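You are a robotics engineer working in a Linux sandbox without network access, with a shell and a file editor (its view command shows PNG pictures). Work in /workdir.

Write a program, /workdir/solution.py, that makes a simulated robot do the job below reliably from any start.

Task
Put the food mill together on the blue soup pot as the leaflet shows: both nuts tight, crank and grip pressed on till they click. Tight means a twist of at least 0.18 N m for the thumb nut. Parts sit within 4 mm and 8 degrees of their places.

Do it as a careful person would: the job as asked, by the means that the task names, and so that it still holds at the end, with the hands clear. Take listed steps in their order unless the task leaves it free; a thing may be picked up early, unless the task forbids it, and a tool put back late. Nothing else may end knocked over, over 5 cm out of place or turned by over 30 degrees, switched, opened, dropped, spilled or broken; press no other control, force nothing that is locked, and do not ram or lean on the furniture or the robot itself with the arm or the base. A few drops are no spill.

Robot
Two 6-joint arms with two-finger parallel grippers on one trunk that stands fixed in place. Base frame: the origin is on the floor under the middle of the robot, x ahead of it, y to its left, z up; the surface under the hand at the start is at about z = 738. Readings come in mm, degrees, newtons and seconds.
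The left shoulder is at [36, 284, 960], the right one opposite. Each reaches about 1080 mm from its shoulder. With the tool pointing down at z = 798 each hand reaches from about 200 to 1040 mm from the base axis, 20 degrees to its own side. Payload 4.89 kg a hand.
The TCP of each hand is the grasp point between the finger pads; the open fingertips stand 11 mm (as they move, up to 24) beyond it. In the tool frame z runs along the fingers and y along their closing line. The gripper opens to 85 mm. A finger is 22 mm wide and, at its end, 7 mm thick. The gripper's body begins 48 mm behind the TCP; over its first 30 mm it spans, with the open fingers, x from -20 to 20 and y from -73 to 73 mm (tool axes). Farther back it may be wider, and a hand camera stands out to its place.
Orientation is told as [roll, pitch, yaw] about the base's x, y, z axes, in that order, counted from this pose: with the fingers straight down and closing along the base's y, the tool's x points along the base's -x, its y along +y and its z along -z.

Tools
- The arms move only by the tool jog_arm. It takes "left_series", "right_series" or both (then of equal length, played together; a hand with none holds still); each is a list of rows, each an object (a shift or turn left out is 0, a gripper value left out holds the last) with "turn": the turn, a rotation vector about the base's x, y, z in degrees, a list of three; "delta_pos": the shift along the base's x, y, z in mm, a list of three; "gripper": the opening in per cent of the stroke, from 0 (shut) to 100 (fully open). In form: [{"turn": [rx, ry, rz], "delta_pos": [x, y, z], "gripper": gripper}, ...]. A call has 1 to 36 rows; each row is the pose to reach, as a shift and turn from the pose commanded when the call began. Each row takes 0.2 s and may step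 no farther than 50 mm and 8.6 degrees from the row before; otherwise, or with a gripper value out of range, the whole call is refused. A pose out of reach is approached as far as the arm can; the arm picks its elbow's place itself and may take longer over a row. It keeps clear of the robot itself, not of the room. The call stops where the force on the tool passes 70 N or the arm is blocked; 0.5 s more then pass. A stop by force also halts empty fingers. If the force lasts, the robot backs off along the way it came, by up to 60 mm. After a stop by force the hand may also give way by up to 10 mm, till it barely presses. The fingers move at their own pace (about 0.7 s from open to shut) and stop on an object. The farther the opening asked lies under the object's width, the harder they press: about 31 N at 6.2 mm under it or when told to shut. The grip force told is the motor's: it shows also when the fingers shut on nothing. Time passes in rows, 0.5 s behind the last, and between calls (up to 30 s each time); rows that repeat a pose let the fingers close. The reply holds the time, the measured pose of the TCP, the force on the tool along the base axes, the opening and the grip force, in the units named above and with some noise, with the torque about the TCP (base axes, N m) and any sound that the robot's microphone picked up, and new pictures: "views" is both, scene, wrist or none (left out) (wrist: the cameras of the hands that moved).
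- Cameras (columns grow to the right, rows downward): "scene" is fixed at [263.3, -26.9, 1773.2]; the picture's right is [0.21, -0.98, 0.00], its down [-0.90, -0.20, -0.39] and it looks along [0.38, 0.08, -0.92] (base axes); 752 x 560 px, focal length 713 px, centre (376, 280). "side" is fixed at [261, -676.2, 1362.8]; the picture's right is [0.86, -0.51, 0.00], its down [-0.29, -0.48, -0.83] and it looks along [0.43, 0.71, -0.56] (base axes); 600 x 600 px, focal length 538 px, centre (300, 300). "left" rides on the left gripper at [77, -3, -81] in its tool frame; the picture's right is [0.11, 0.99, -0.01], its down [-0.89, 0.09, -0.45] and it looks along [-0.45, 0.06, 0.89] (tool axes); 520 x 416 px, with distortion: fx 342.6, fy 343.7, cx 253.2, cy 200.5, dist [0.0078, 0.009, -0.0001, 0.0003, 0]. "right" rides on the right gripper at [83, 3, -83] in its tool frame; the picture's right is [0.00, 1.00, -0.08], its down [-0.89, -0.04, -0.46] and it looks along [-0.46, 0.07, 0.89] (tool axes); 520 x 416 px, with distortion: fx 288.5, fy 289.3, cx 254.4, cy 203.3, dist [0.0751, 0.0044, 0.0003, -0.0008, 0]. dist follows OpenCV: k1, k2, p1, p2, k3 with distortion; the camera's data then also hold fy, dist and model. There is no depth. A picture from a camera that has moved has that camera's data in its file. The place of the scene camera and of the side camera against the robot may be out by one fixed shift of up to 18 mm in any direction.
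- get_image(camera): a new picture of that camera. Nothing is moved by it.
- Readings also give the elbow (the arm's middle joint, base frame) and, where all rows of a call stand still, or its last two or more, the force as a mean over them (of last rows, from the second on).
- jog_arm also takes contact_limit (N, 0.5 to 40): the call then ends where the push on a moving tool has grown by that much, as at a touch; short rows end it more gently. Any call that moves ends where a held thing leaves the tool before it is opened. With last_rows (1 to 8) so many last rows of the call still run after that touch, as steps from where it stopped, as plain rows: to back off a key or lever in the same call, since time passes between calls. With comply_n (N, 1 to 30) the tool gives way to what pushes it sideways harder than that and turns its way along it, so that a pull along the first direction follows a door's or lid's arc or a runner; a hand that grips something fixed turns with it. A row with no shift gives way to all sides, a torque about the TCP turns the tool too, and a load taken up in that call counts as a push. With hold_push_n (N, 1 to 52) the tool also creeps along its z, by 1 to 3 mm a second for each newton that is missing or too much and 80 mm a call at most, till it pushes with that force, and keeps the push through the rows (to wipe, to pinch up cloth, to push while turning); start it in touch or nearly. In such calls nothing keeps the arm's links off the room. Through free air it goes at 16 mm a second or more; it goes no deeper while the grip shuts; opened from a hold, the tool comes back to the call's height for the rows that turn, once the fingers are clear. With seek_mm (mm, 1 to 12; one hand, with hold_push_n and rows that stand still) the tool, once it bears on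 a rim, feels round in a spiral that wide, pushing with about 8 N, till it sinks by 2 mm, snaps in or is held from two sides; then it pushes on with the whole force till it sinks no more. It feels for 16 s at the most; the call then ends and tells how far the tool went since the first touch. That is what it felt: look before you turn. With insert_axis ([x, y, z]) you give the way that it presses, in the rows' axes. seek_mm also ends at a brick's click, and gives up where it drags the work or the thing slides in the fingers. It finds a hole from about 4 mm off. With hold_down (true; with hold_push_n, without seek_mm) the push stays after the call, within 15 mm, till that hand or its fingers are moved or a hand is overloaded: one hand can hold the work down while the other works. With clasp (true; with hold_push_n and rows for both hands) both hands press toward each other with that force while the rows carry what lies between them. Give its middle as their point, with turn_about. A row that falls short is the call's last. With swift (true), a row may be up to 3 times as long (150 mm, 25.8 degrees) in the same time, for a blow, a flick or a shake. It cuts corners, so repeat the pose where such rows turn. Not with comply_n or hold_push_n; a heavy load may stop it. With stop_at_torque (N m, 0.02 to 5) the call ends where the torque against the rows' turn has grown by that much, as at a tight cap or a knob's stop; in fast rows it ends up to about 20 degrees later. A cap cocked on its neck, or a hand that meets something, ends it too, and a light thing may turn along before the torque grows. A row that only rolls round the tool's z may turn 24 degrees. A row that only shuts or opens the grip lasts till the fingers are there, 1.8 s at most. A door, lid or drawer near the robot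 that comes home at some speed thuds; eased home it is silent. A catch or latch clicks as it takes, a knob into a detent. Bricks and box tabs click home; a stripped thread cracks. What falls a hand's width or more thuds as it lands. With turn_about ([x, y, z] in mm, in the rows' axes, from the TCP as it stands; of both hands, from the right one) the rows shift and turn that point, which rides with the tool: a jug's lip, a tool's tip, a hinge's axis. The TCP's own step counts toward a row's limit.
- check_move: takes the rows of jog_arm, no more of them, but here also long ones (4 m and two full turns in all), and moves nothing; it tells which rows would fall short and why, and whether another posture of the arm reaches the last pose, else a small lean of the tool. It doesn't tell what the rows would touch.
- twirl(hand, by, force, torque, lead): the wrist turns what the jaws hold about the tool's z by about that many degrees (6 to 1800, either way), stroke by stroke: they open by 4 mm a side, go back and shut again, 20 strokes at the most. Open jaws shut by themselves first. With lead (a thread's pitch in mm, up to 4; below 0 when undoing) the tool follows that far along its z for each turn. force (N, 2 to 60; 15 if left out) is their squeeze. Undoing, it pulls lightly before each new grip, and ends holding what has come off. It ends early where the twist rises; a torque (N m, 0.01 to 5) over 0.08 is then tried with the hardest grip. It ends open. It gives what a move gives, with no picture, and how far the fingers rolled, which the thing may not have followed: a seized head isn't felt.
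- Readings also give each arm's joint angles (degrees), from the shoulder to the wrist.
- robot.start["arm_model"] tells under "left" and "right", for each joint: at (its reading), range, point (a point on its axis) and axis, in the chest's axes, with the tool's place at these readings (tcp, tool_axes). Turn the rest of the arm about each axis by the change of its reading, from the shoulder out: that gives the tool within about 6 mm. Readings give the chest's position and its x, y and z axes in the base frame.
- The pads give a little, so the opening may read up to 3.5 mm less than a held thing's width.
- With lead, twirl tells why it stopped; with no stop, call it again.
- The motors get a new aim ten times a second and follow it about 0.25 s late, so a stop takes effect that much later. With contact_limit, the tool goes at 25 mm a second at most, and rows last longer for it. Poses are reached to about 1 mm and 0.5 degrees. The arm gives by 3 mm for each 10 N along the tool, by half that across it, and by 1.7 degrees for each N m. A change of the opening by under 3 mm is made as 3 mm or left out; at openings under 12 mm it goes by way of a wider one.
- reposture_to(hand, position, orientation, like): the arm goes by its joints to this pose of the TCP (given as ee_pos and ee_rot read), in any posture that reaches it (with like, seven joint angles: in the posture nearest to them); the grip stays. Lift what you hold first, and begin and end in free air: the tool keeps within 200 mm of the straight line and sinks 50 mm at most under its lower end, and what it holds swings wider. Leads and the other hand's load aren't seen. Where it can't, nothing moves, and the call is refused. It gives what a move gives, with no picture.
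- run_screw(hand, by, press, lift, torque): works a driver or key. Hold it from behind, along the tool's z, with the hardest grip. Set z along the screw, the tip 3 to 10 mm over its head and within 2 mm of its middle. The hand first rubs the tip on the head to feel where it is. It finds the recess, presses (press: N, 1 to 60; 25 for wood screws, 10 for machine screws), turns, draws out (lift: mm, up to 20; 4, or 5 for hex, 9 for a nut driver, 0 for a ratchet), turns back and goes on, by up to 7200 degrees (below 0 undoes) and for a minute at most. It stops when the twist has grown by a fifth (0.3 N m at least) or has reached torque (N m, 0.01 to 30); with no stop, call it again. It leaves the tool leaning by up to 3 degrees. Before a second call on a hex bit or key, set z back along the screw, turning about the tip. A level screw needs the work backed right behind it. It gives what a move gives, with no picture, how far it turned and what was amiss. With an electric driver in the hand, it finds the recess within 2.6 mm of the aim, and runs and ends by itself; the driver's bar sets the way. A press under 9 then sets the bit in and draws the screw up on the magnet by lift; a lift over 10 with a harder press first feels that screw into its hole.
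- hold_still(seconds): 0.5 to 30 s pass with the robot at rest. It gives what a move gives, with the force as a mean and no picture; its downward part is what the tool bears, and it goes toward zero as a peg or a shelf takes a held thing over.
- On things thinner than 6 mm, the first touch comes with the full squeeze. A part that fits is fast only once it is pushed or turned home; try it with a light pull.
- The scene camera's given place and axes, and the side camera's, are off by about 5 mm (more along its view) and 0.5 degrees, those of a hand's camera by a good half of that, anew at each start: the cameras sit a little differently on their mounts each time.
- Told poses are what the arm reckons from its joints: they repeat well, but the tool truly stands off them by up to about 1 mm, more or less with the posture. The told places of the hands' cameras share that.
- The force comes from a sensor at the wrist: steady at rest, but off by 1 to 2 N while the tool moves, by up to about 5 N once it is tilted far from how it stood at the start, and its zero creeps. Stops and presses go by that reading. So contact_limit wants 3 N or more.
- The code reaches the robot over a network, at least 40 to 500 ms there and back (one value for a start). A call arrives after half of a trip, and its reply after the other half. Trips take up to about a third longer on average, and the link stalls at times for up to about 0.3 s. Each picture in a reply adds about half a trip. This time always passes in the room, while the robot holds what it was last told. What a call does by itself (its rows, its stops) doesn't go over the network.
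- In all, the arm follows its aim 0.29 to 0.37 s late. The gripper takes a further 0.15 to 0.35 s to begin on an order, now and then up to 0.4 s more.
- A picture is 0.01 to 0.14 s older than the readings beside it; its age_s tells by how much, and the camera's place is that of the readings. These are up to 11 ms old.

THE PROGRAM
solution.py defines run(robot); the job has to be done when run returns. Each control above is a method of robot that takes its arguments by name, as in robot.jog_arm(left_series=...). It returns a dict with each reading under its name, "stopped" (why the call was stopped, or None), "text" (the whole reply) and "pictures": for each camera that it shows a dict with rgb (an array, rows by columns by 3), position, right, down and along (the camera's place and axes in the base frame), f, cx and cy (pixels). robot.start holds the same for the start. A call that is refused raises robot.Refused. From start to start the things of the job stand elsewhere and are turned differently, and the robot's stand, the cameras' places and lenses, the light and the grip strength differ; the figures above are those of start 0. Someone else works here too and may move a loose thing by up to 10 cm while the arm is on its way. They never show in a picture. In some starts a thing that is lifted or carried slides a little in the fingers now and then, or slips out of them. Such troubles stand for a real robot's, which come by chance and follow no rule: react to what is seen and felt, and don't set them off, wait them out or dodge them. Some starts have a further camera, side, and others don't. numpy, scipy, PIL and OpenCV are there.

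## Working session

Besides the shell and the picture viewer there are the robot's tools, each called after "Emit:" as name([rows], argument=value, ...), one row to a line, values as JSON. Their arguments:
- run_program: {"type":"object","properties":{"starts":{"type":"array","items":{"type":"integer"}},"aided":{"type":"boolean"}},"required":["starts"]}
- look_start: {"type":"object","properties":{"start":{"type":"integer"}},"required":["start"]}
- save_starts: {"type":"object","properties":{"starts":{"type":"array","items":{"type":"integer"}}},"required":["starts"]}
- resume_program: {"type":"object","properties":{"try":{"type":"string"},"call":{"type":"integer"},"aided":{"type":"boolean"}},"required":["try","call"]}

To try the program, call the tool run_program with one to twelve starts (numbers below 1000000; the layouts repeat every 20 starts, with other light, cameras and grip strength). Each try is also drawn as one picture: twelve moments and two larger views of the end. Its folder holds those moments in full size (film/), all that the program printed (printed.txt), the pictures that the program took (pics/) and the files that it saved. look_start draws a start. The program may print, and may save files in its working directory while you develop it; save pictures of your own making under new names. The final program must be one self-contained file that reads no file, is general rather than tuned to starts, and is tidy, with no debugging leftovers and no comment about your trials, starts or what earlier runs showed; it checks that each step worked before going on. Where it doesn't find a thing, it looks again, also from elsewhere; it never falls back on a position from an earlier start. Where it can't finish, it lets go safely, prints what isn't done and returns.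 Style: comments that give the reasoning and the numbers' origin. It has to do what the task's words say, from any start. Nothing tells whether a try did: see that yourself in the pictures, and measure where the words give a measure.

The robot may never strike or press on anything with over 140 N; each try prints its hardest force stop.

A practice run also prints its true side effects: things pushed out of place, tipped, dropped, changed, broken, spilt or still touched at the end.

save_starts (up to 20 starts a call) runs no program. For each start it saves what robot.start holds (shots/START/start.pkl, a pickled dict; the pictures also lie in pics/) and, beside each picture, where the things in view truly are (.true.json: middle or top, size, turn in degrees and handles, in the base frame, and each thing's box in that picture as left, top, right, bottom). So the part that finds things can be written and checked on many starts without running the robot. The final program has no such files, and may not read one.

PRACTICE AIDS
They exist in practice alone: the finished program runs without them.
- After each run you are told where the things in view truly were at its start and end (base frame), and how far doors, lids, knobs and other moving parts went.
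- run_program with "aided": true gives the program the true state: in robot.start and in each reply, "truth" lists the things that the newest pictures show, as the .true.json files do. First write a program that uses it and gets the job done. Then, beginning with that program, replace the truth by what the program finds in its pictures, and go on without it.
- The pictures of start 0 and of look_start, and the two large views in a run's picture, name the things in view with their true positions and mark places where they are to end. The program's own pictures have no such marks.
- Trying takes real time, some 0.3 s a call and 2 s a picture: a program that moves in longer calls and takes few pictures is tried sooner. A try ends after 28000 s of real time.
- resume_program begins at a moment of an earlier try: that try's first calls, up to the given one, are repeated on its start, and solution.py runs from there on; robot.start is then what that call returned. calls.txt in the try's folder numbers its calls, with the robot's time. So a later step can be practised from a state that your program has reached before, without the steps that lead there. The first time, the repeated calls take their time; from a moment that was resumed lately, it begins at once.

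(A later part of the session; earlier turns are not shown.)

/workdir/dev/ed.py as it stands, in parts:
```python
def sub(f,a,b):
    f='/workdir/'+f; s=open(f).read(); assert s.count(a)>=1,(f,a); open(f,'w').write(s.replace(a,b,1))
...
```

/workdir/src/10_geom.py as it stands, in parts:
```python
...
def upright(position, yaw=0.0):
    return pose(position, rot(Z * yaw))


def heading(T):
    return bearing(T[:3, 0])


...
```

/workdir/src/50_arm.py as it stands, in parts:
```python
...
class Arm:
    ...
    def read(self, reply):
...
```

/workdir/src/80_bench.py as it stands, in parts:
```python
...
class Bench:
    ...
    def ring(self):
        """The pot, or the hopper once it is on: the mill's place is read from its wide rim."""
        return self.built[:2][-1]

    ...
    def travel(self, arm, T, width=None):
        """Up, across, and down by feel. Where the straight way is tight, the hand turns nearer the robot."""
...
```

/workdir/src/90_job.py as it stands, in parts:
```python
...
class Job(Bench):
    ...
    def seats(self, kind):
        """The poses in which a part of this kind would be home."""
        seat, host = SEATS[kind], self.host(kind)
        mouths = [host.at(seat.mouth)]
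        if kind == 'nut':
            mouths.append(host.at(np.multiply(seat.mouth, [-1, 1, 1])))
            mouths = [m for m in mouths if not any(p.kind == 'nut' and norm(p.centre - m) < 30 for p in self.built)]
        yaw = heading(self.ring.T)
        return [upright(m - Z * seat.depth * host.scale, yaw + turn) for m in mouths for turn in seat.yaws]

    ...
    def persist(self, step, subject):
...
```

```bash
cd /workdir && cat src/50_arm.py src/60_room.py; cat dev/resume.py dev/debug.py
```

```text
# --------------------------------------------------------------------------
# Arms
# --------------------------------------------------------------------------

DOWN = np.diag([-1.0, 1.0, -1.0])  # the tool's axes at roll = pitch = yaw = 0
STROKE = 85.0
EMPTY = 1.2  # fingers shut farther than this hold nothing: the thinnest hold is the hopper's 3 mm wall
# From the robot's arm model: TCP to wrist, wrist to the forearm's end along and across
# the arm's plane. Upper arm and forearm make 817; 808 keeps the elbow bent by 17 degrees.
HAND_LENGTH, WRIST_ALONG, WRIST_ACROSS, STRETCH = 242.0, 100.0, 134.0, 808.0
ROLL_LIMIT = 168.0  # the last joint ends at 175
JOINT_RADIUS = 80.0  # the wrist joints' housings stand out by 60 to 70


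class Setback(Exception):
    """A step went wrong in a way that a fresh look may mend."""


def fingertip(width):
    """How far the tips stand beyond the TCP: they swing on 57 mm links, from 10 to 24 mm."""
    return np.sqrt(57 ** 2 - (width / 2 - 5) ** 2) - 33.2


def hand_boxes(width):
    """The hand as boxes (low corner, high corner) in the tool frame, fingers first."""
    inner, tip = width / 2, fingertip(width)
    finger = np.array([[(-11, inner, tip - 10), (11, inner + 9, tip)],
                       [(-11, inner, tip - 38), (11, inner + 15, tip - 10)],
                       [(-19, inner, -60), (19, inner + 34, tip - 38)]])
    mirrored = np.sort(finger * [1, -1, 1], axis=1)
    rest = [[(-20, -73, -100), (20, 73, -48)], [(-40, -40, -190), (40, 40, -70)],
            [(40, -25, -125), (105, 25, -68)]]  # knuckles, body, camera
    return np.concatenate([finger, mirrored, rest])


def corners(boxes):
    return np.stack([boxes[:, pick, [0, 1, 2]] for pick in itertools.product((0, 1), repeat=3)], 1)


class Arm:
    def __init__(self, robot, side):
        self.robot, self.side = robot, side
        self.sign = 1 if side == 'left' else -1
        self.base = np.add(robot.start['chest position'], robot.start['arm_model'][side]['point'][0])
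        self.heard = []
        self.read(robot.start)
        self.aim = self.T
        picture = robot.start['pictures'][side]
        self.mount = inv(self.T) @ self.told_camera(picture)
        self.mount_error = np.eye(4)  # in the camera's own frame; found on the pot
        self.white = None  # the worktop's colour in this camera
        self.held = None  # the part in the fingers, posed in the tool's frame
        self.taken_at = None  # the tool's pose when it took that part
        self.seen_at = None  # and when the camera last saw that part
        self.barred = []  # poses of which the arm fell short
        self.view = self.view_of(picture)
        self.park = pose([310, 300 * self.sign, self.base[2] + 110], DOWN)

    def read(self, reply):
        def value(name):
            return np.array(reply[f'{self.side}_{name}'], float)
        axes = Rotation.from_euler('xyz', value('ee_rot'), degrees=True).as_matrix() @ DOWN
        self.T = pose(value('ee_pos'), axes)
        self.force, self.torque, self.width = value('ft_force'), value('torque'), float(value('width'))
        if reply.get('heard'):
            self.heard.append(str(reply['heard']))
        return reply['stopped']

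    def load_at(self, T):
        return self.held.posed(T @ self.held.T)

    # ---- camera

    @staticmethod
    def told_camera(picture):
        axes = np.c_[picture['right'], picture['down'], picture['along']]
        return pose(picture['position'], Rotation.from_matrix(axes).as_matrix())

    def look(self):
        self.view = self.view_of(self.robot.get_image(camera=self.side)['pictures'][self.side])
        if self.held:
            self.remeasure_held()
        return self.view

    def remeasure_held(self):
        """Find how the part sits in the fingers now, and blank it out of the view.

        One picture tells distance poorly. But once the part has settled between the pads, it can
        only swivel about their closing line or slide the way that it hung, and the hopper can sag.
        """
        part, views, line = self.load_at(self.T), [self.view], self.T[:3, 1]
        pads = apply(self.T, Z * (fingertip(self.width) - 7))
        settling = self.seen_at is None or part.kind == 'hopper'
        play, sag = (0.6, 4 if part.kind == 'hopper' else 1.5) if settling else (0.04, 0.2)
        fits = [fit(part, views, (play, play, play / 4), (sag, 2 * sag, sag), axes=self.T[:3, :3], about=pads)]
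        for T in (self.T, self.taken_at if self.seen_at is None else self.seen_at):
            level = unit(np.cross(line, self.T[:3, :3] @ T[2, :3]))
            fits.append(fit(part, views, (play / 2, play, 6), (sag, 10, sag), reaches=(18, 14, 10, 7, 5, 3, 2, 2),
                            axes=np.c_[level, line, np.cross(level, line)], about=pads))
        marks = np.subtract([p.support(self.view)[0] for p in fits], [0, 0.06, 0.06])  # a slide has to be clear
        part = fits[marks.argmax()]
        self.held.T, self.seen_at = inv(self.T) @ part.T, self.T
        self.view = self.view.without(part.at(part.mesh.faces))

    def preview(self, T):
        """The last view, carried to a tool pose: it tells what would be in sight from there."""
        return View(None, self.view.usable, self.view.K, T @ self.mount, self)

    def view_of(self, picture):
        K = np.array([[picture['f'], 0, picture['cx']],
                      [0, picture.get('fy', picture['f']), picture['cy']], [0, 0, 1]])
        lens = np.array(picture.get('dist', np.zeros(5)), float)
        rgb = cv2.undistort(np.ascontiguousarray(picture['rgb']), K, lens)
        usable = np.uint8(cv2.undistort(np.full(rgb.shape[:2], 255, np.uint8), K, lens) == 255)
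        view = View(rgb, usable, K, self.told_camera(picture), self)
        return view.without(apply(self.T, corners(hand_boxes(self.width)[:7])))

    def viewpoint(self, target, distance, yaw, pitch, roll=0.0):
        """The tool pose that has the target in the middle of the picture."""
        axes = rot(Z * yaw) @ rot(X * roll) @ rot(Y * pitch) @ DOWN
        return pose(target - axes @ apply(self.mount, Z * distance), axes)

    # ---- kinematics

    def posture(self, T):
        """For a tool pose: shoulder-to-wrist distance, last joint's angle, the wrist's three joints."""
        wrist = T[:3, 3] - HAND_LENGTH * T[:3, 2]
        out = wrist - self.base
        aside = np.degrees(np.arcsin(min(WRIST_ACROSS / norm(out[:2]), 1)))
        across = rot(Z * (bearing(out) + self.sign * aside)) @ Y
        along = unit(np.cross(T[:3, 2], across))
        middle = wrist - WRIST_ALONG * along
        end = middle + self.sign * WRIST_ACROSS * across
        roll = np.degrees(np.arctan2(-along @ T[:3, 1], -along @ T[:3, 0]))
        return norm(end - self.base), roll, np.array([wrist, middle, end])

    def strain(self, T):
        """A cost for the pose: it grows toward the joints' limits and across the other arm's side."""
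        stretch, roll, joints = self.posture(T)
        flat_wrist = abs(unit(joints[2] - joints[1]) @ T[:3, 2])  # the wrist is singular at 1
        across = -self.sign * T[1, 3]
        from_parked = level_gap(np.r_[joints, [T[:3, 3]]], self.park[:3, 3] * [1, -1, 1]).min()
        if (not 260 < stretch <= STRETCH or abs(roll) > ROLL_LIMIT or flat_wrist > 0.8 or across > 300
                or from_parked < 250 or any(np.less(gap(T, B), (60, 25)).all() for B in self.barred)):
            return np.inf
        return (8 * ramp(stretch, STRETCH - 25, STRETCH) + abs(roll) / 60 + 5 * ramp(abs(roll), 140, ROLL_LIMIT)
                + 6 * ramp(across, -100, 300) + angle_between(T[:3, 2], -Z) ** 2 / 250)

    def drawn_in(self, T):
        """The pose, brought level toward the shoulder as far as the reach demands."""
        for _ in range(4):
            stretch, _, joints = self.posture(T)
            T = shifted(T, unit((self.base - joints[2]) * [1, 1, 0]) * max(stretch - STRETCH - 3, 0))
        return T

    def line(self, A, B, step=35.0):
        """Rows from A to B that turn the wrist the way round that its last joint allows."""
        def split(T):
            lean = swing(-Z, T[:3, 2])
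            _, roll, joints = self.posture(T)
            near = bearing(joints[2] - self.base) + roll
            return np.r_[T[:3, 3], lean, near + wrap(bearing(rot(-lean) @ -T[:3, 0]) - near)]
        a, b = split(A), split(B)
        d = b - a
        count = max(1, int(np.ceil(max(norm(d[:3]) / step, (norm(d[3:6]) + abs(d[6])) / 7.5))))
        return [self.drawn_in(pose(q[:3], rot(q[3:6]) @ rot(Z * q[6]) @ DOWN))
                for q in np.linspace(a, b, count + 1)[1:]]

    # ---- motion

    def jog(self, poses, width=None, loaded=False, **options):
        """Run through the poses; gives the reason for a stop, or None.

        Rows count from the commanded pose, which is not told, so it is kept in `aim`. That is
        drawn toward the measured pose, unless the tool is `loaded` and so held off its aim.
        """
        for first in range(0, len(poses), 36):
            batch = poses[first:first + 36]
            rows = [{'delta_pos': (T[:3, 3] - self.aim[:3, 3]).tolist(),
                     'turn': rotvec(T[:3, :3] @ self.aim[:3, :3].T).tolist()} for T in batch]
            if width is not None:
                rows[0]['gripper'] = float(np.clip(100 * width / STROKE, 0, 100))
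            stopped = self.read(self.robot.jog_arm(**{f'{self.side}_series': rows}, **options))
            self.aim = batch[-1]
            if not (stopped or loaded) and np.greater(gap(self.aim, self.T), (8, 4)).any():
                self.barred.append(poses[-1])
                stopped = f'the {self.side} arm fell short'
            if stopped:
                break
        if stopped or 'hold_push_n' in options:
            self.aim = self.T
        elif not loaded:
            self.aim = between(self.aim, self.T, 1 if np.greater(gap(self.aim, self.T), (3, 2)).any() else 0.3)
        if self.held and self.width < EMPTY:
            raise Setback(f'the {self.held.kind} has slipped out of the fingers')
        return stopped

    def go(self, *poses, width=None, step=35.0):
        """Move through free air, on straight lines from pose to pose."""
        rows = [T for A, B in zip((self.aim, *poses), poses) for T in self.line(A, B, step)]
        stopped = self.jog(rows, width)
        if stopped:
            raise Setback(stopped)

    def feel(self, T, limit=4.0, step=3.0):
        """Move slowly toward the pose; tells whether the move was cut short, as by a touch."""
        return bool(self.jog(self.line(self.aim, T, step), contact_limit=limit))

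    def fingers(self, width):
        self.jog([self.aim] * 3, width, loaded=True)

    def twirl(self, **options):
        stopped = self.read(self.robot.twirl(hand=self.side, **options))
        self.aim = self.T
        return stopped

    def rest(self, seconds=0.5):
        self.read(self.robot.hold_still(seconds=seconds))


# --------------------------------------------------------------------------
# The room: what the arms must keep clear of
# --------------------------------------------------------------------------

BOARD = 11.0  # the chopping boards are 10 to 11 thick


def find_wall(views, table):
    """The wall on the left as (point, normal), or None. A dark gap runs between it and the worktop."""
    best, wall = 0.25, None
    for yaw in np.arange(-12, 12.1, 0.5):
        axes = rot(Z * yaw)
        grid = np.mgrid[-350:350:20, 430:800:2, :1].T[0] @ axes.T + [650, 0, table]
        depth, count = 0, 0
        for view in views:
            here, *sides = (view.cells(grid + side * axes[:, 1]) for side in (0, -14, 14))
            plain = np.prod([view.usable[c] * (view.tints['grey'][c] > 0.1) for c in sides], axis=0)
            beside = np.min([view.rgb[c][..., 1] for c in sides], axis=0)
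            depth += (plain * ramp(beside / (view.rgb[here][..., 1] + 1.0), 1.05, 1.4)).sum(1)
            count += plain.sum(1)
        scores = depth / (count + 15)
        if scores.max() > best:
            best, wall = scores.max(), (grid[scores.argmax()].mean(0), -axes[:, 1])
    return wall


def print_in_space(views):
    """Points of print and other fine pattern, each found in two views and placed where their rays cross."""
    sift = cv2.SIFT_create()
    seen = [(v, *sift.detectAndCompute(v.rgb[..., 1].copy(), v.usable)) for v in views]
    seen = sorted((s for s in seen if len(s[1]) > 1), key=lambda s: -len(s[1]))[:10]
    points = []
    for (a, spots_a, looks_a), (b, spots_b, looks_b) in itertools.combinations(seen, 2):
        for m, rival in cv2.BFMatcher().knnMatch(looks_a, looks_b, k=2):
            if m.distance < 0.8 * rival.distance:
                u, v = unit(a.rays(spots_a[m.queryIdx].pt)), unit(b.rays(spots_b[m.trainIdx].pt))
                s, t = np.linalg.lstsq(np.c_[u, -v], b.eye - a.eye, rcond=None)[0]
                if angle_between(u, v) > 8 and s > 100 and norm(a.eye + s * u - b.eye - t * v) < 2.5:
                    points.append(a.eye + s * u)
    return np.reshape(points, (-1, 3))


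def find_leaflet(views, table, beyond):
    """The leaflet that leans behind the pot, as a grid of points by height and width; None if not found."""
    points = print_in_space(views)
    points = points[(points[:, 2] > table + 15) & (points[:, 0] > beyond)]
    if len(points) < 12:
        return None
    best = np.zeros(len(points), bool)
    for a, b, c in np.random.default_rng(0).choice(points, (500, 3)):
        normal = unit(np.cross(b - a, c - a))
        on = abs((points - a) @ normal) < 4
        if abs(normal[0]) > 0.6 and on.sum() > best.sum():
            best = on
    if best.sum() < 12:
        return None
    middle = points[best].mean(0)
    normal = np.linalg.svd(points[best] - middle, full_matrices=False)[2][2]
    across = unit(np.cross(Z, normal))
    up = np.cross(normal, across)
    low, high = np.percentile((points[best] - middle) @ across, [0.5, 99.5])
    unseen = max(385 - (high - low), 35)  # its print is 350 wide with 35 of margin; it stands 270 high
    heights, widths = np.arange(0, 271, 10), np.arange(low - unseen, high + unseen, 10)
    return middle + ((table + heights - middle[2]) / up[2])[:, None, None] * up + widths[:, None] * across


def board_points(views, centre, table, parts, half=90):
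    """Points on the tops of the boards around a place, wherever most views that show it show wood."""
    points = np.mgrid[-half:half:3, -half:half:3, :1].reshape(3, -1).T + [*centre[:2], table + BOARD]
    votes = np.zeros(len(points))
    for view in views:
        shown = view.sees(points)
        for part in parts:
            shown[shown] = ~part.hides(view.eye, points[shown])
        votes += shown * (0.4 - view.tints['grey'][view.cells(points)])
    return points[votes > 0]


class Room:
    """The worktop, the walls and the leaflet."""

    ROOMY = 25.0  # more clearance than this is not told apart

    def __init__(self, table, wall, leaflet):
        self.table = table
        self.walls = [] if wall is None else [wall]
        self.points = np.zeros((0, 3))
        if leaflet is not None:
            self.points = leaflet.reshape(-1, 3)
            forward = unit((leaflet[0, 0] - leaflet[-1, 0]) * [1, 1, 0])
            self.walls.append((leaflet[-1, 0], forward))  # the back wall is somewhere behind its top
        self.leaflet = cKDTree(self.points)

    def obstacles(self, parts):
        return np.concatenate([self.points] + [part.cloud for part in parts])

    def from_walls(self, points):
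        return min([((points - point) @ normal).min() for point, normal in self.walls], default=np.inf)

    def behind(self, point):
        """Whether a point is beyond a wall or under the leaflet, where its pictures feign parts."""
        return self.from_walls(point[None]) < 0 or level_gap(self.points, point).min(initial=np.inf) < 12

    def from_hand(self, T, width, points):
        """The least distance of the points from the hand; all but the fingers' ends get 5 mm more room."""
        boxes, points = hand_boxes(width), apply(inv(T), points)
        near = (points > boxes.min((0, 1)) - self.ROOMY) & (points < boxes.max((0, 1)) + self.ROOMY)
        points = points[near.all(1)]
        outside = norm(np.maximum(np.maximum(boxes[:, :1] - points, points - boxes[:, 1:]), 0))
        return (outside - 5 * (boxes[:, 1:, 0] > 11)).min(initial=self.ROOMY)

    def clearance(self, arm, T, width, points):
        """The least distance of hand and wrist from the points and the walls; 0 on the worktop."""
        hand, joints = apply(T, corners(hand_boxes(width))), arm.posture(T)[2]
        if hand[:6, :, 2].min() < self.table + 0.3:
            return 0.0
        around_joints = min(norm(points[::5] - joints[:, None]).min(initial=np.inf), self.from_walls(joints),
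                            joints[:, 2].min() - self.table - BOARD)
        return min(self.from_hand(T, width, points), self.from_walls(hand) - 15, around_joints - JOINT_RADIUS,
                   hand[6:, :, 2].min() - self.table - BOARD)
"""python3 dev/resume.py RUN STATECALL script.py : solution.py that restores the job's state and runs script's go(job)."""
import sys,pickle,base64,zlib
sys.path.insert(0,'/workdir'); from build import source
d=pickle.load(open('/workdir/runs/%s/views.pkl'%sys.argv[1],'rb')); n=int(sys.argv[2])
st=d['states'].get(n) or [v for v in d['views'] if v['call']==n][0]['state']
start={k:v for k,v in d['start'].items() if k!='pictures'}; start['pictures']={k:dict(v,rgb=None) for k,v in d['start']['pictures'].items() if k in('left','right')}
ov=[dict(v,state=None) for v in d['views'][:8]] if len(sys.argv)>4 else []
blob=base64.b85encode(zlib.compress(pickle.dumps((st,start,ov))))
open('/workdir/solution.py','w').write(source()+open('/workdir/dev/debug.py').read()+'''
def _run(robot):
    import base64,zlib
    st,start,ov=_pickle.loads(zlib.decompress(base64.b85decode(%r)))
    for p in start['pictures'].values(): p['rgb']=np.zeros((416,520,3),np.uint8)
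    now=robot.start; robot.start=start; job=Job(robot); job.done=st['done']; job.taken_from=st.get('taken_from')
    job.built=[Part(*a) for a in st['built']]; job.loose=[Part(*a) for a in st['loose']]
    job.room.table,job.room.walls,job.room.points=st['room']; job.room.leaflet=cKDTree(job.room.points)
    for a,s in zip(job.arms,st['arms']):
        a.__dict__.update(s); a.held=s['held'] and Part(*s['held']); a.read(now); a.aim=a.T
    for v in ov:
        im=cv2.imdecode(v['png'],-1); job.overviews.append(View(im[...,:3].copy(),im[...,3].copy(),v['K'],v['told'],job.arms[v['side']=='right']))
    go(job)
'''%blob+open(sys.argv[3]).read())


# ---------------- development hooks (not part of the final program)
import time as _time, pickle as _pickle, builtins as _b, traceback as _tb
np.set_printoptions(precision=1, suppress=True, linewidth=200)
_LOG = open('log.txt', 'w'); _S = dict(calls=0, t=0, depth=0, truth=[], job=None, views=[], states={})
def _log(*a, end='\n'):
    _LOG.write('%s%s' % (' '.join(map(str, a)), end)); _LOG.flush()
def print(*a, **k):
    _log(*a, **k)
    if str(a[0]).startswith(('Try', 'Giv', 'Not', 'SUM')): _b.print(*a, **k)
class _Robot:
    def __init__(s, r): s.r = r; s.start = r.start; s.Refused = r.Refused
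    def __getattr__(s, n):
        def call(**k):
            _S['calls'] += 1
            o = getattr(s.r, n)(**k); _S['t'] = o.get('time_s', 0); _S['truth'] = o.get('truth', [])
            opts = {a: b for a, b in k.items() if not a.endswith('series') and a not in ('camera', 'seconds')}
            side = k.get('hand') or ('left' if 'left_series' in k else 'right')
            if opts or o['stopped'] or o.get('heard'):
                _log('      #%d %s %s -> %s %s pos %s F %s w %.1f' % (_S['calls'], n, opts, (o['stopped'] or '')[:70], o.get('heard') or '', o[side + '_ee_pos'], o[side + '_ft_force'], o[side + '_width']),
                     {a: b for a, b in o.items() if not a.startswith(('left', 'right', 'chest')) and a not in ('text', 'pictures', 'stopped', 'time_s', 'truth', 'heard', 'note', 'how')} or '')
            return o
        return call
def _d(p): return '%s%s y%.1f t%.1f' % (p.kind, p.T[:3, 3], bearing(p.T[:3, 0]), p.tilt) if p else None
def _wrap(cls, name, before=None, after=None):
    f = getattr(cls, name) if cls else globals()[name]
    def g(*a, **k):
        pre = before(*a, **k) if before else None
        r = f(*a, **k)
        if after: after(r, pre, *a, **k)
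        return r
    setattr(cls, name, g) if cls else globals().__setitem__(name, g)
def _state(job):
    return dict(built=[(p.kind, p.T, p.scale) for p in job.built], loose=[(p.kind, p.T, p.scale) for p in job.loose], done=job.done, taken_from=job.taken_from,
                room=(job.room.table, job.room.walls, job.room.points), arms=[dict(mount=a.mount, mount_error=a.mount_error, white=a.white, aim=a.aim, taken_at=a.taken_at, seen_at=a.seen_at, held=a.held and (a.held.kind, a.held.T, a.held.scale)) for a in job.arms])
def _step(name):
    def b(job, *a, **k):
        _log('%s #%d t=%.0f cpu=%.0f' % (name.upper(), _S['calls'], _S['t'], _time.process_time()), *[_d(x) if isinstance(x, Part) else x.side if isinstance(x, Arm) else x for x in a if isinstance(x, (Part, Arm, str))])
        _S['states'][_S['calls']] = _state(job)
    return b
for _n in 'place square_up look_at_mill draw_nearer calibrate locate relay take insert screw_on press_home confirm clear_hands spot_mill put_down tighten final_check'.split():
    if hasattr(Job, _n): _wrap(Job, _n, _step(_n))
def _looked(v, pre, arm):
    v.call = _S['calls']; job = _S['job']
    _S['views'].append(dict(call=v.call, side=arm.side, png=cv2.imencode('.png', np.dstack([v.rgb, v.usable]))[1], K=v.K, told=v.told, tool=arm.T, width=arm.width, state=_state(job), truth=_S['truth']))
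_wrap(Arm, 'look', None, _looked)
def _held(r, pre, arm):
    T0, v = pre; p = arm.load_at(arm.T)
    _log('    held #%d %s shift %s turn %s sup %.2f/%.2f' % (_S['calls'], p.kind, arm.held.centre - arm.held.posed(T0).centre, rotvec(arm.held.T[:3, :3] @ T0[:3, :3].T), *p.support(v)))
_wrap(Arm, 'remeasure_held', lambda arm: (arm.held.T, arm.view), _held)
def _fol(r, T0, job, part, views, *a, **k):
    sup = [part.support(v, job.others(part)) for v in views]
    if not r or part in job.built or len(views) == 1 and norm(views[0].eye - part.centre) < 200:
        _log('    follow #%d %s %s d %s %s' % (_S['calls'], part.kind, r, part.T[:3, 3] - T0[:3, 3], rotvec(part.T[:3, :3] @ T0[:3, :3].T)), *['%.2f/%.2f' % s for s in sup])
_wrap(Job, 'follow', lambda job, part, *a, **k: part.T, _fol)
_wrap(Job, 'refit', None, lambda r, pre, job, ring, views, *a: _log('    refit #%d' % _S['calls'], ring.kind, r[0][:2, 3], '%.1f' % heading(r[0]), 'd', (r[0] - ring.T)[:2, 3], '%.1f %.2f/%.2f' % (wrap(heading(r[0]) - heading(ring.T)), *r[1:])))
_wrap(Job, 'inspect', None, lambda r, pre, job, part: _log('    inspect', _d(part), r and '%.2f' % verdict(part, r, job.others(part))))
_wrap(Job, 'confirm', None, lambda r, pre, job, arm, part, *a: _log('    built', r, _d(part)))
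_wrap(Job, 'calibrate', None, lambda r, pre, job, arm, pot: _log('    calib', _d(r[0]), 's %.4f' % r[0].scale, arm.mount_error[:3, 3], '%.2f' % min(r[0].support(v)[0] for v in r[1])))
_wrap(None, 'search', None, lambda r, pre, kind, s, views, *a, **k: _log('    search', kind, len(views), '%.2f' % r[0], _d(r[1])))
_wrap(None, 'best_plan', None, lambda r, pre, *a, **k: _log('    plan', r and '%s cost %.0f lean %.0f' % (r.arm.side, r.cost, angle_between(r.grasp.T[:3, 2], -Z))))
_wrap(Job, '__init__', lambda job, r: _S.__setitem__('job', job))
_run = run
def run(robot):
    try: _run(_Robot(robot))
    except Exception:
        _log(_tb.format_exc()); _b.print('CRASH', _tb.format_exc()[-300:])
    finally:
        _pickle.dump(dict(views=_S['views'], states=_S['states'], start={k: v for k, v in robot.start.items()}), open('views.pkl', 'wb'))
        print('SUM done %d calls %d pics %d cpu %.0f' % (_S['job'].done, _S['calls'], len(_S['views']), _time.process_time()))
```

```bash
cd /workdir && cat > /tmp/e.py <<'EOF'
exec(open('/workdir/dev/ed.py').read())
sub('90_job.py', "yaw = heading(self.ring.T)\n        return [upright(m", "yaw = heading((host if kind == 'hopper' else self.ring).T)\n        return [upright(m")
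EOF
cat dev/ed.py; python3 /tmp/e.py; cat > /tmp/sq.py <<'EOF'
def go(job):
    job.persist(job.square_up, next(p for p in job.built if p.kind=='bar'))
    for arm in job.arms: job.travel(arm, arm.park)
EOF
grep -n "SQUARE_UP" runs/015_start*/log.txt; python3 dev/resume.py 015_start2 451 /tmp/sq.py
```

```text
def sub(f,a,b):
    f='/workdir/'+f; s=open(f).read(); assert s.count(a)>=1,(f,a); open(f,'w').write(s.replace(a,b,1))
def span(f,a,b,new):
    f='/workdir/'+f; s=open(f).read(); i=s.index(a); j=s.index(b,i+1) if b else len(s); open(f,'w').write(s[:i]+new+s[j:])
runs/015_start1/log.txt:373:SQUARE_UP #499 t=1330 cpu=88 bar[798.9  36.5 853.4] y-159.8 t0.0
runs/015_start10/log.txt:353:SQUARE_UP #460 t=1185 cpu=76 bar[788.5 -69.8 847.3] y-170.3 t0.0
runs/015_start11/log.txt:401:SQUARE_UP #514 t=1401 cpu=73 bar[774.1  73.7 845. ] y-14.8 t0.0
runs/015_start12/log.txt:376:SQUARE_UP #493 t=1236 cpu=74 bar[729.4  81.  839.4] y175.9 t0.0
runs/015_start19/log.txt:410:SQUARE_UP #538 t=1527 cpu=69 bar[784.8  45.6 837. ] y171.8 t0.0
runs/015_start2/log.txt:340:SQUARE_UP #451 t=1189 cpu=67 bar[687.5  92.6 856.9] y6.0 t0.0
runs/015_start3/log.txt:362:SQUARE_UP #486 t=1273 cpu=74 bar[789.6  25.7 842. ] y-110.4 t0.0Traceback (most recent call last):
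  File "/tmp/e.py", line 2, in <module>
    sub('90_job.py', "yaw = heading(self.ring.T)\n        return [upright(m", "yaw = heading((host if kind == 'hopper' else self.ring).T)\n        return [upright(m")
    ~~~^^^^^^^^^^^^^^^^^^^^^^^^^^^^^^^^^^^^^^^^^^^^^^^^^^^^^^^^^^^^^^^^^^^^^^^^^^^^^^^^^^^^^^^^^^^^^^^^^^^^^^^^^^^^^^^^^^^^^^^^^^^^^^^^^^^^^^^^^^^^^^^^^^^^^^^^^^^^^^^
  File "<string>", line 2, in sub
FileNotFoundError: [Errno 2] No such file or directory: '/workdir/90_job.py'
```

```bash
cd /workdir && sed -i "s/'90_job.py'/'src\/90_job.py'/" /tmp/e.py && python3 /tmp/e.py && python3 dev/resume.py 015_start2 451 /tmp/sq.py
```

```text
(no output)
```

Emit:
resume_program(try="015_start2", call=451, aided=true)

```text
start 2: the program ran to its end; ended at 1230 s after 20 calls; force stops 0; side effects: none; picture: runs/016_start2/film.png
truly, at the start (base frame, mm): blue soup pot middle [687.0, 89.0, 788.0], turned -167.0 degrees; mill hopper middle [673.0, 458.0, 799.0], turned 35.0 degrees; sieve disc middle [711.0, -64.0, 769.0], turned -137.0 degrees; mill paddle middle [792.0, -234.0, 803.0], turned -176.0 degrees; mill spring middle [505.0, 342.0, 773.0], turned 115.0 degrees; bridge bar middle [614.0, -150.0, 764.0], turned -83.0 degrees; thumb nut middle [517.0, -84.0, 766.0], turned 41.0 degrees; thumb nut middle [497.0, -136.0, 766.0], turned 98.0 degrees; mill crank middle [529.0, -326.0, 762.0], turned 155.0 degrees; red crank grip middle [762.0, 281.0, 772.0], turned 164.0 degrees; beech board middle [637.0, 366.0, 754.0], turned -81.0 degrees; cherry board middle [644.0, -143.0, 754.0], turned -86.0 degrees; food mill leaflet middle [921.0, 96.0, 873.0], turned -89.0 degrees
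truly, at the end (base frame, mm): blue soup pot middle [687.0, 90.0, 788.0], turned -167.0 degrees; mill hopper middle [680.0, 122.0, 837.0], turned -167.0 degrees; sieve disc middle [687.0, 90.0, 810.0], turned 154.0 degrees; mill paddle middle [688.0, 90.0, 847.0], turned -164.0 degrees; mill spring middle [687.0, 91.0, 844.0], turned 100.0 degrees; bridge bar middle [688.0, 91.0, 864.0], turned -167.0 degrees; thumb nut middle [780.0, 112.0, 877.0], turned -26.0 degrees; thumb nut middle [595.0, 68.0, 877.0], turned -24.0 degrees; mill crank middle [661.0, 84.0, 892.0], turned -166.0 degrees; red crank grip middle [632.0, 77.0, 909.0], turned 173.0 degrees
SUM done 9 calls 20 pics 5 cpu 3
```

```bash
cd /workdir && cat runs/016_start2/log.txt | cut -c1-200; cat dev/score.py; python3 dev/score.py 016
```

```text
SQUARE_UP #0 t=0 cpu=1 bar[687.5  92.6 856.9] y6.0 t0.0
    refit #4 hopper [686.9  92.2] -173.3 d [-0.1 -0.1] 0.3 0.79/1.06
    refit #4 pot [686.3  89.2] 13.4 d [-2.2 -3. ] 5.9 0.70/0.57
The mill is 3.1 mm and 6.7 degrees off its place on the pot.
      #6 jog_arm {'contact_limit': 7} ->   pos [733.2, 97.5, 922.8] F [-1.0, 0.0, 0.5] w 38.8 
    refit #7 hopper [687.5  92.1] -173.3 d [ 0.5 -0. ] 0.0 0.77/0.42
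      #8 jog_arm {'contact_limit': 5} ->   pos [733.3, 97.2, 877.9] F [-0.6, 0.3, 0.2] w 38.8 
      #10 jog_arm {'contact_limit': 12} ->   pos [732.4, 100.5, 877.8] F [1.1, 0.0, 0.1] w 26.9 
      #12 jog_arm {'contact_limit': 10} ->   pos [732.6, 100.3, 898.0] F [-0.8, 1.0, -0.4] w 35.7 
    refit #18 hopper [686.7  89.9] -167.0 d [-1.2 -0.1] -0.5 0.81/0.97
    refit #18 pot [686.5  89.6] 13.1 d [0.8 0.6] 0.1 0.68/0.58
The mill is 0.4 mm and 0.2 degrees off its place on the pot.
CLEAR_HANDS #18 t=0 cpu=3
SUM done 9 calls 20 pics 5 cpu 3
"""python3 dev/score.py PREFIX : last true state of each aided run, relative to the pot / hopper"""
import sys,glob,pickle
exec(open('/workdir/dev/lib.py').read()); np.set_printoptions(precision=0,suppress=True)
for f in sorted(glob.glob('/workdir/runs/%s*/views.pkl'%sys.argv[1]),key=lambda f:int(f.split('start')[1].split('/')[0])):
    L=open(f.replace('views.pkl','log.txt')).read().splitlines()
    print(f.split('/')[-2][4:],'short',' '.join(dict.fromkeys(l.split()[-1] for l in L if 'short by' in l)),'| seeks',sum('seek_mm' in l for l in L),'| conf',min([l.split()[1] for l in L if l.startswith('    confirm')],default=''),'|',' '.join('%s/%s'%(l.split()[3],l.split()[6]) for l in L if l.startswith('The mill is')))
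start2 short  | seeks 0 | conf  | 3.1/6.7 0.4/0.2
```

```bash
cd /workdir && grep -n "" runs/015_start7/log.txt | sed -n '95,200p' | cut -c1-180; cat dev/tv.py
```

```text
95:CLEAR_HANDS #134 t=0 cpu=53
96:The disc is on.
97:PLACE #134 t=0 cpu=53 paddle
98:LOCATE #134 t=0 cpu=53 paddle[ 787.4 -379.2  752.1] y135.5 t0.0
99:    refit #136 hopper [700.1  32. ] 162.9 d [0. 0.] 0.0 0.00/0.00
100:      #138 jog_arm {'contact_limit': 7} ->   pos [801.9, -361.4, 868.7] F [-0.3, -0.2, 0.6] w 84.8 
101:      #141 jog_arm {'contact_limit': 7} ->   pos [774.7, -345.4, 865.2] F [-0.9, 0.4, 1.3] w 84.8 
102:    inspect paddle[ 786.8 -378.1  752.9] y134.0 t0.1 0.80
103:    plan right cost 2 lean 0
104:TAKE #142 t=0 cpu=54 right paddle[ 786.8 -378.1  752.9] y134.0 t0.1
105:      #144 jog_arm {'contact_limit': 7} ->   pos [786.8, -378.1, 883.6] F [-0.3, 0.5, 0.5] w 21.9 
106:    follow #145 paddle True d [ 0.  -0.4  0. ] [-0.  0. -0.] 0.88/1.00
107:      #146 jog_arm {'contact_limit': 5} ->   pos [787.4, -378.1, 837.8] F [-0.8, 0.2, 0.4] w 21.9 
108:      #148 jog_arm {'contact_limit': 12} ->   pos [787.3, -378.1, 863.0] F [-0.4, -0.3, -0.8] w 9.7 
109:    held #149 paddle shift [ 0.2 -0.  -0. ] turn [0.1 0.3 1.3] sup 0.81/0.78
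110:INSERT #149 t=0 cpu=55 right
111:    held #151 paddle shift [-0.1 -0.   4. ] turn [ 0.1 -0.2 -0.2] sup 0.70/0.79
112:      #153 jog_arm {'contact_limit': 7} ->   pos [671.0, 152.0, 966.9] F [-0.3, 0.2, -0.8] w 9.7 
113:    held #154 paddle shift [ 0.1  0.  -0. ] turn [-0.1  0.3 -0.1] sup 0.76/0.80
114:    refit #154 hopper [700.3  32. ] 163.0 d [0.2 0.1] 0.2 0.74/1.17
115:    follow #154 disc True d [ 0.4 -0.3  0. ] [0. 0. 0.] 0.87/0.95 0.87/0.92
116:      #156 jog_arm {'contact_limit': 7} ->   pos [701.3, 31.6, 911.2] F [-0.1, 0.4, -1.0] w 9.7 
117:    held #158 paddle shift [-0.1  0.1  0. ] turn [-0.1 -0.1  0.1] sup 0.76/0.79
118:    refit #158 hopper [700.3  32.2] 162.8 d [-0.   0.2] -0.2 0.82/0.51
119:    follow #158 disc True d [0. 0. 0.] [0. 0. 0.] 0.77/0.52
120:      #160 jog_arm {'contact_limit': 4} -> stopped in row 17 (right hand): the force on the tool changed by as mu  pos [701.0, 31.9, 884.9] F [-0.1, -0.1, 0.4] w 9.7 {'stopped 
121:    short by 2.1
122:    short by 2.1
123:      #162 jog_arm {'contact_limit': 10} ->   pos [701.3, 32.0, 904.5] F [-0.4, -0.2, -0.3] w 18.1 
124:CONFIRM #164 t=334 cpu=55 right paddle[700.4  31.8 796. ] y162.7 t0.2
125:    refit #168 hopper [700.1  31.9] 162.8 d [-0.1 -0.3] -0.0 0.83/1.59
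126:    confirm 0.81/2.00 [0.2 0.3 1.2] [0.1 0.2 1.6]
127:    built True paddle[701.   31.9 793.9] y164.4 t0.0
128:CLEAR_HANDS #168 t=0 cpu=56
129:The paddle is on.
130:PLACE #168 t=0 cpu=56 spring
131:LOCATE #168 t=0 cpu=56 spring[660.2 410.6 751.7] y2.1 t0.0
132:    refit #171 hopper [700.1  31.9] 162.8 d [0. 0.] 0.0 0.00/0.00
133:      #173 jog_arm {'contact_limit': 7} ->   pos [682.1, 396.0, 825.1] F [-1.1, -0.8, 0.1] w 85.3 
134:      #176 jog_arm {'contact_limit': 7} ->   pos [683.1, 420.5, 824.4] F [-0.8, -1.2, 0.2] w 85.3 
135:    inspect spring[660.4 409.3 753.8] y4.3 t0.0 0.72
136:    plan left cost 7 lean 0
137:TAKE #177 t=0 cpu=57 left spring[660.4 409.3 753.8] y4.3 t0.0
138:      #179 jog_arm {'contact_limit': 7} ->   pos [660.5, 409.0, 830.7] F [-0.6, -0.7, -0.3] w 29.7 
139:    follow #180 spring True d [-0.7  0.5  0. ] [-0. -0.  0.] 0.74/1.00
140:      #181 jog_arm {'contact_limit': 5} ->   pos [659.9, 409.7, 785.9] F [-0.7, -1.1, 0.1] w 29.7 
141:      #183 jog_arm {'contact_limit': 12} ->   pos [659.4, 409.5, 810.4] F [-0.8, -1.1, -0.4] w 18.1 
142:    held #184 spring shift [-0.1  0.3  0. ] turn [ 0.2 -2.2 -0. ] sup 0.73/0.55
143:INSERT #184 t=0 cpu=57 left
144:      #185 jog_arm {} -> stopped in row 10 (left hand): the held thing left the tool; the comma thud pos [699.5, 195.3, 927.6] F [-0.6, -0.9, -0.1] w 0.0 {'stopped in row 10 (l
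145:Trying again: the spring has slipped out of the fingers.
146:CLEAR_HANDS #185 t=382 cpu=58
147:      #187 jog_arm {'contact_limit': 10} ->   pos [699.6, 195.3, 947.7] F [-0.6, -0.8, 0.1] w 15.9 
148:LOOK_AT_MILL #189 t=389 cpu=58
149:    refit #191 hopper [701.6  32.3] 162.9 d [1.4 0.4] 0.0 0.83/0.85
150:PLACE #191 t=0 cpu=58 spring
151:LOCATE #191 t=0 cpu=58 spring[688.8 255.  742.5] y-33.0 t1.4
152:    refit #193 hopper [700.3  31.7] 162.9 d [-1.2 -0.6] 0.0 0.82/0.42
153:    follow #193 grip False d [0. 0. 0.] [0. 0. 0.] 0.19/1.00
154:    search grip 1 0.80 grip[613.2 269.7 740.4] y-175.6 t0.0
155:    follow #193 spring False d [0. 0. 0.] [0. 0. 0.] 0.12/1.00
156:    search spring 1 0.79 spring[673.6 267.9 757.8] y-76.8 t65.0
157:      #195 jog_arm {'contact_limit': 7} ->   pos [674.9, 289.2, 811.8] F [-0.9, -0.7, 0.5] w 84.8 
158:      #198 jog_arm {'contact_limit': 7} ->   pos [690.2, 260.6, 807.4] F [-0.8, -0.7, 0.5] w 84.8 
159:    inspect spring[675.6 267.8 758.2] y-74.1 t81.4 0.62
160:    plan None
161:RELAY #199 t=0 cpu=62 spring[675.6 267.8 758.2] y-74.1 t81.4
162:    plan left cost 77 lean 60
163:    plan left cost 9 lean 0
164:TAKE #199 t=0 cpu=65 left spring[675.6 267.8 758.2] y-74.1 t81.4
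165:      #201 jog_arm {'contact_limit': 7} ->   pos [640.6, 287.7, 815.4] F [-1.0, 0.6, -0.7] w 30.5 
166:    follow #202 spring True d [ 0.7 -1.1  0. ] [ 0. -0. -0.] 0.68/1.00
167:      #203 jog_arm {'contact_limit': 5} -> stopped in row 15 (left hand): the force on the tool changed by as muc  pos [652.9, 276.7, 782.1] F [0.1, 0.0, 0.4] w 30.5 {'stopped 
168:Trying again: the fingers met something on their way to the spring.
169:CLEAR_HANDS #203 t=432 cpu=65
170:      #205 jog_arm {'contact_limit': 10} ->   pos [645.8, 282.4, 799.6] F [-1.1, 0.4, -0.1] w 38.3 
171:LOOK_AT_MILL #207 t=440 cpu=65
172:    refit #209 hopper [701.1  32.1] 162.9 d [0.8 0.3] -0.0 0.80/0.87
173:PLACE #209 t=0 cpu=66 spring
174:LOCATE #209 t=0 cpu=66 spring[676.2 266.8 758.2] y-74.1 t81.4
175:    refit #211 hopper [700.3  31. ] 162.6 d [-0.9 -1.1] -0.3 0.83/0.17
176:      #213 jog_arm {'contact_limit': 7} ->   pos [684.2, 270.8, 808.1] F [-0.6, -0.8, 0.8] w 85.3 
177:      #216 jog_arm {'contact_limit': 7} ->   pos [672.9, 291.4, 807.6] F [-1.1, -0.7, -0.2] w 85.3 
178:    inspect spring[676.2 266.3 758.2] y-74.4 t81.4 None
179:    search spring 1 0.72 spring[656.1 269.5 749.6] y-123.5 t32.4
180:      #219 jog_arm {'contact_limit': 7} ->   pos [663.5, 294.4, 811.4] F [-0.8, -0.2, 0.0] w 85.3 
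181:      #222 jog_arm {'contact_limit': 7} ->   pos [694.6, 285.4, 806.3] F [-0.6, -0.2, 0.5] w 85.3 
182:    inspect spring[656.1 269.5 749.6] y-123.5 t32.4 None
183:    search spring 1 0.81 spring[650.6 271.5 758.8] y-101.7 t90.0
184:      #225 jog_arm {'contact_limit': 7} ->   pos [689.9, 270.4, 806.7] F [-0.7, -1.4, 0.4] w 85.3 
185:      #228 jog_arm {'contact_limit': 7} ->   pos [678.3, 290.7, 807.1] F [-0.5, 0.0, 0.2] w 85.3 
186:    inspect spring[649.9 271.9 762.8] y-103.4 t91.1 0.63
187:    plan left cost 79 lean 40
188:TAKE #229 t=0 cpu=71 left spring[649.9 271.9 762.8] y-103.4 t91.1
189:      #231 jog_arm {'contact_limit': 7} ->   pos [713.4, 266.4, 799.2] F [-2.1, 0.2, 0.5] w 30.5 
190:    follow #232 spring True d [1.1 0.4 0. ] [ 0. -0.  0.] 0.74/1.00
191:      #233 jog_arm {'contact_limit': 5} -> stopped in row 14 (left hand): the force on the tool changed by as muc  pos [686.8, 267.2, 778.7] F [-2.4, 1.0, 1.2] w 30.5 {'stopped
192:Trying again: the fingers met something on their way to the spring.
193:CLEAR_HANDS #233 t=516 cpu=71
194:      #235 jog_arm {'contact_limit': 10} ->   pos [702.8, 266.8, 791.3] F [-2.0, 0.0, 0.7] w 38.3 
195:LOOK_AT_MILL #237 t=524 cpu=71
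196:    refit #239 hopper [701.2  31.9] 162.8 d [ 0.1 -0.2] -0.0 0.81/0.87
197:PLACE #239 t=0 cpu=71 spring
198:LOCATE #239 t=0 cpu=71 spring[651.  272.3 762.8] y-103.4 t91.1
199:    refit #241 hopper [700.3  30.8] 162.6 d [-0.9 -1.1] -0.2 0.85/0.18
200:      #243 jog_arm {'contact_limit': 7} ->   pos [688.0, 270.8, 810.9] F [-1.4, -0.9, 0.0] w 84.8 
"""python3 dev/tv.py RUN FROM TO kinds... : truth and belief per look; draws the views to /tmp/v.png"""
import sys,pickle
exec(open('/workdir/dev/lib.py').read()); np.set_printoptions(precision=1,suppress=True)
def views_of(run):
    d=pickle.load(open('/workdir/runs/%s/views.pkl'%run,'rb')); out=[]
    last=d['views'][-1]['state']['arms']
    for v in d['views']:
        a=v['state']['arms'][v['side']=='right']; l=last[v['side']=='right']
        arm=type('A',(),dict(mount_error=l['mount_error'],white=l['white'],side=v['side']))
        im=cv2.imdecode(v['png'],-1); w=View(im[...,:3].copy(),im[...,3].copy(),v['K'],v['told'],arm)
        w.call,w.truth,w.tool,w.state,w.width=v['call'],v['truth'],v['tool'],v['state'],v['width']
        w.parts=[Part(*p) for p in v['state']['built']+v['state']['loose']]
        w.held=a['held'] and Part(a['held'][0],v['tool']@a['held'][1],a['held'][2])
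        out.append(w)
    return out
if __name__=='__main__':
    V=[v for v in views_of(sys.argv[1]) if int(sys.argv[2])<=v.call<=int(sys.argv[3])]; ims=[]
    for v in V:
        if sys.argv[4:]: print(v.call,v.arm.side[0],v.tool[:3,3].round(),*['%s%s y%d t%d'%(kind(t),np.int32(t['centre']),t['yaw'],t['tilt']) for t in v.truth if kind(t) in sys.argv[4:]])
        im=draw(v,v.parts+([v.held] if v.held else []),1).copy(); cv2.putText(im,str(v.call),(5,20),0,.7,(255,255,0),2); ims.append(im)
    ims=ims[:9]; c=min(3,len(ims)) if len(ims)!=4 else 2; ims+=[ims[0]*0]*(-len(ims)%c)
    cv2.imwrite('/tmp/v.png',np.vstack([np.hstack(ims[i:i+c]) for i in range(0,len(ims),c)])[...,::-1])
```

```bash
cd /workdir && python3 dev/tv.py 015_start7 193 232 spring grip
```

```text
193 l [664. 259. 958.] spring[662 269 761] y78 t90 grip[606 272 763] y-156 t52
196 l [675. 289. 812.] spring[662 269 761] y78 t90 grip[606 272 763] y-156 t52
199 l [690. 261. 807.] spring[662 269 761] y78 t90 grip[606 272 763] y-156 t52
202 l [641. 288. 815.] spring[662 269 761] y78 t90 grip[606 272 763] y-156 t52
209 l [704.  54. 976.] spring[662 268 761] y78 t90 grip[607 272 763] y-159 t52
211 l [644. 291. 950.] spring[662 268 761] y78 t90 grip[607 272 763] y-159 t52
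214 l [684. 271. 808.] spring[662 268 761] y78 t90 grip[607 272 763] y-159 t52
217 l [673. 291. 808.] spring[662 268 761] y78 t90 grip[607 272 763] y-159 t52
220 l [664. 294. 811.] spring[662 268 761] y78 t90 grip[607 272 763] y-159 t52
223 l [695. 285. 806.] spring[662 268 761] y78 t90 grip[607 272 763] y-159 t52
226 l [690. 270. 807.] spring[662 268 761] y78 t90 grip[607 272 763] y-159 t52
229 l [678. 291. 807.] spring[662 268 761] y78 t90 grip[607 272 763] y-159 t52
232 l [713. 266. 799.] spring[662 268 761] y78 t90 grip[607 272 763] y-159 t52
```

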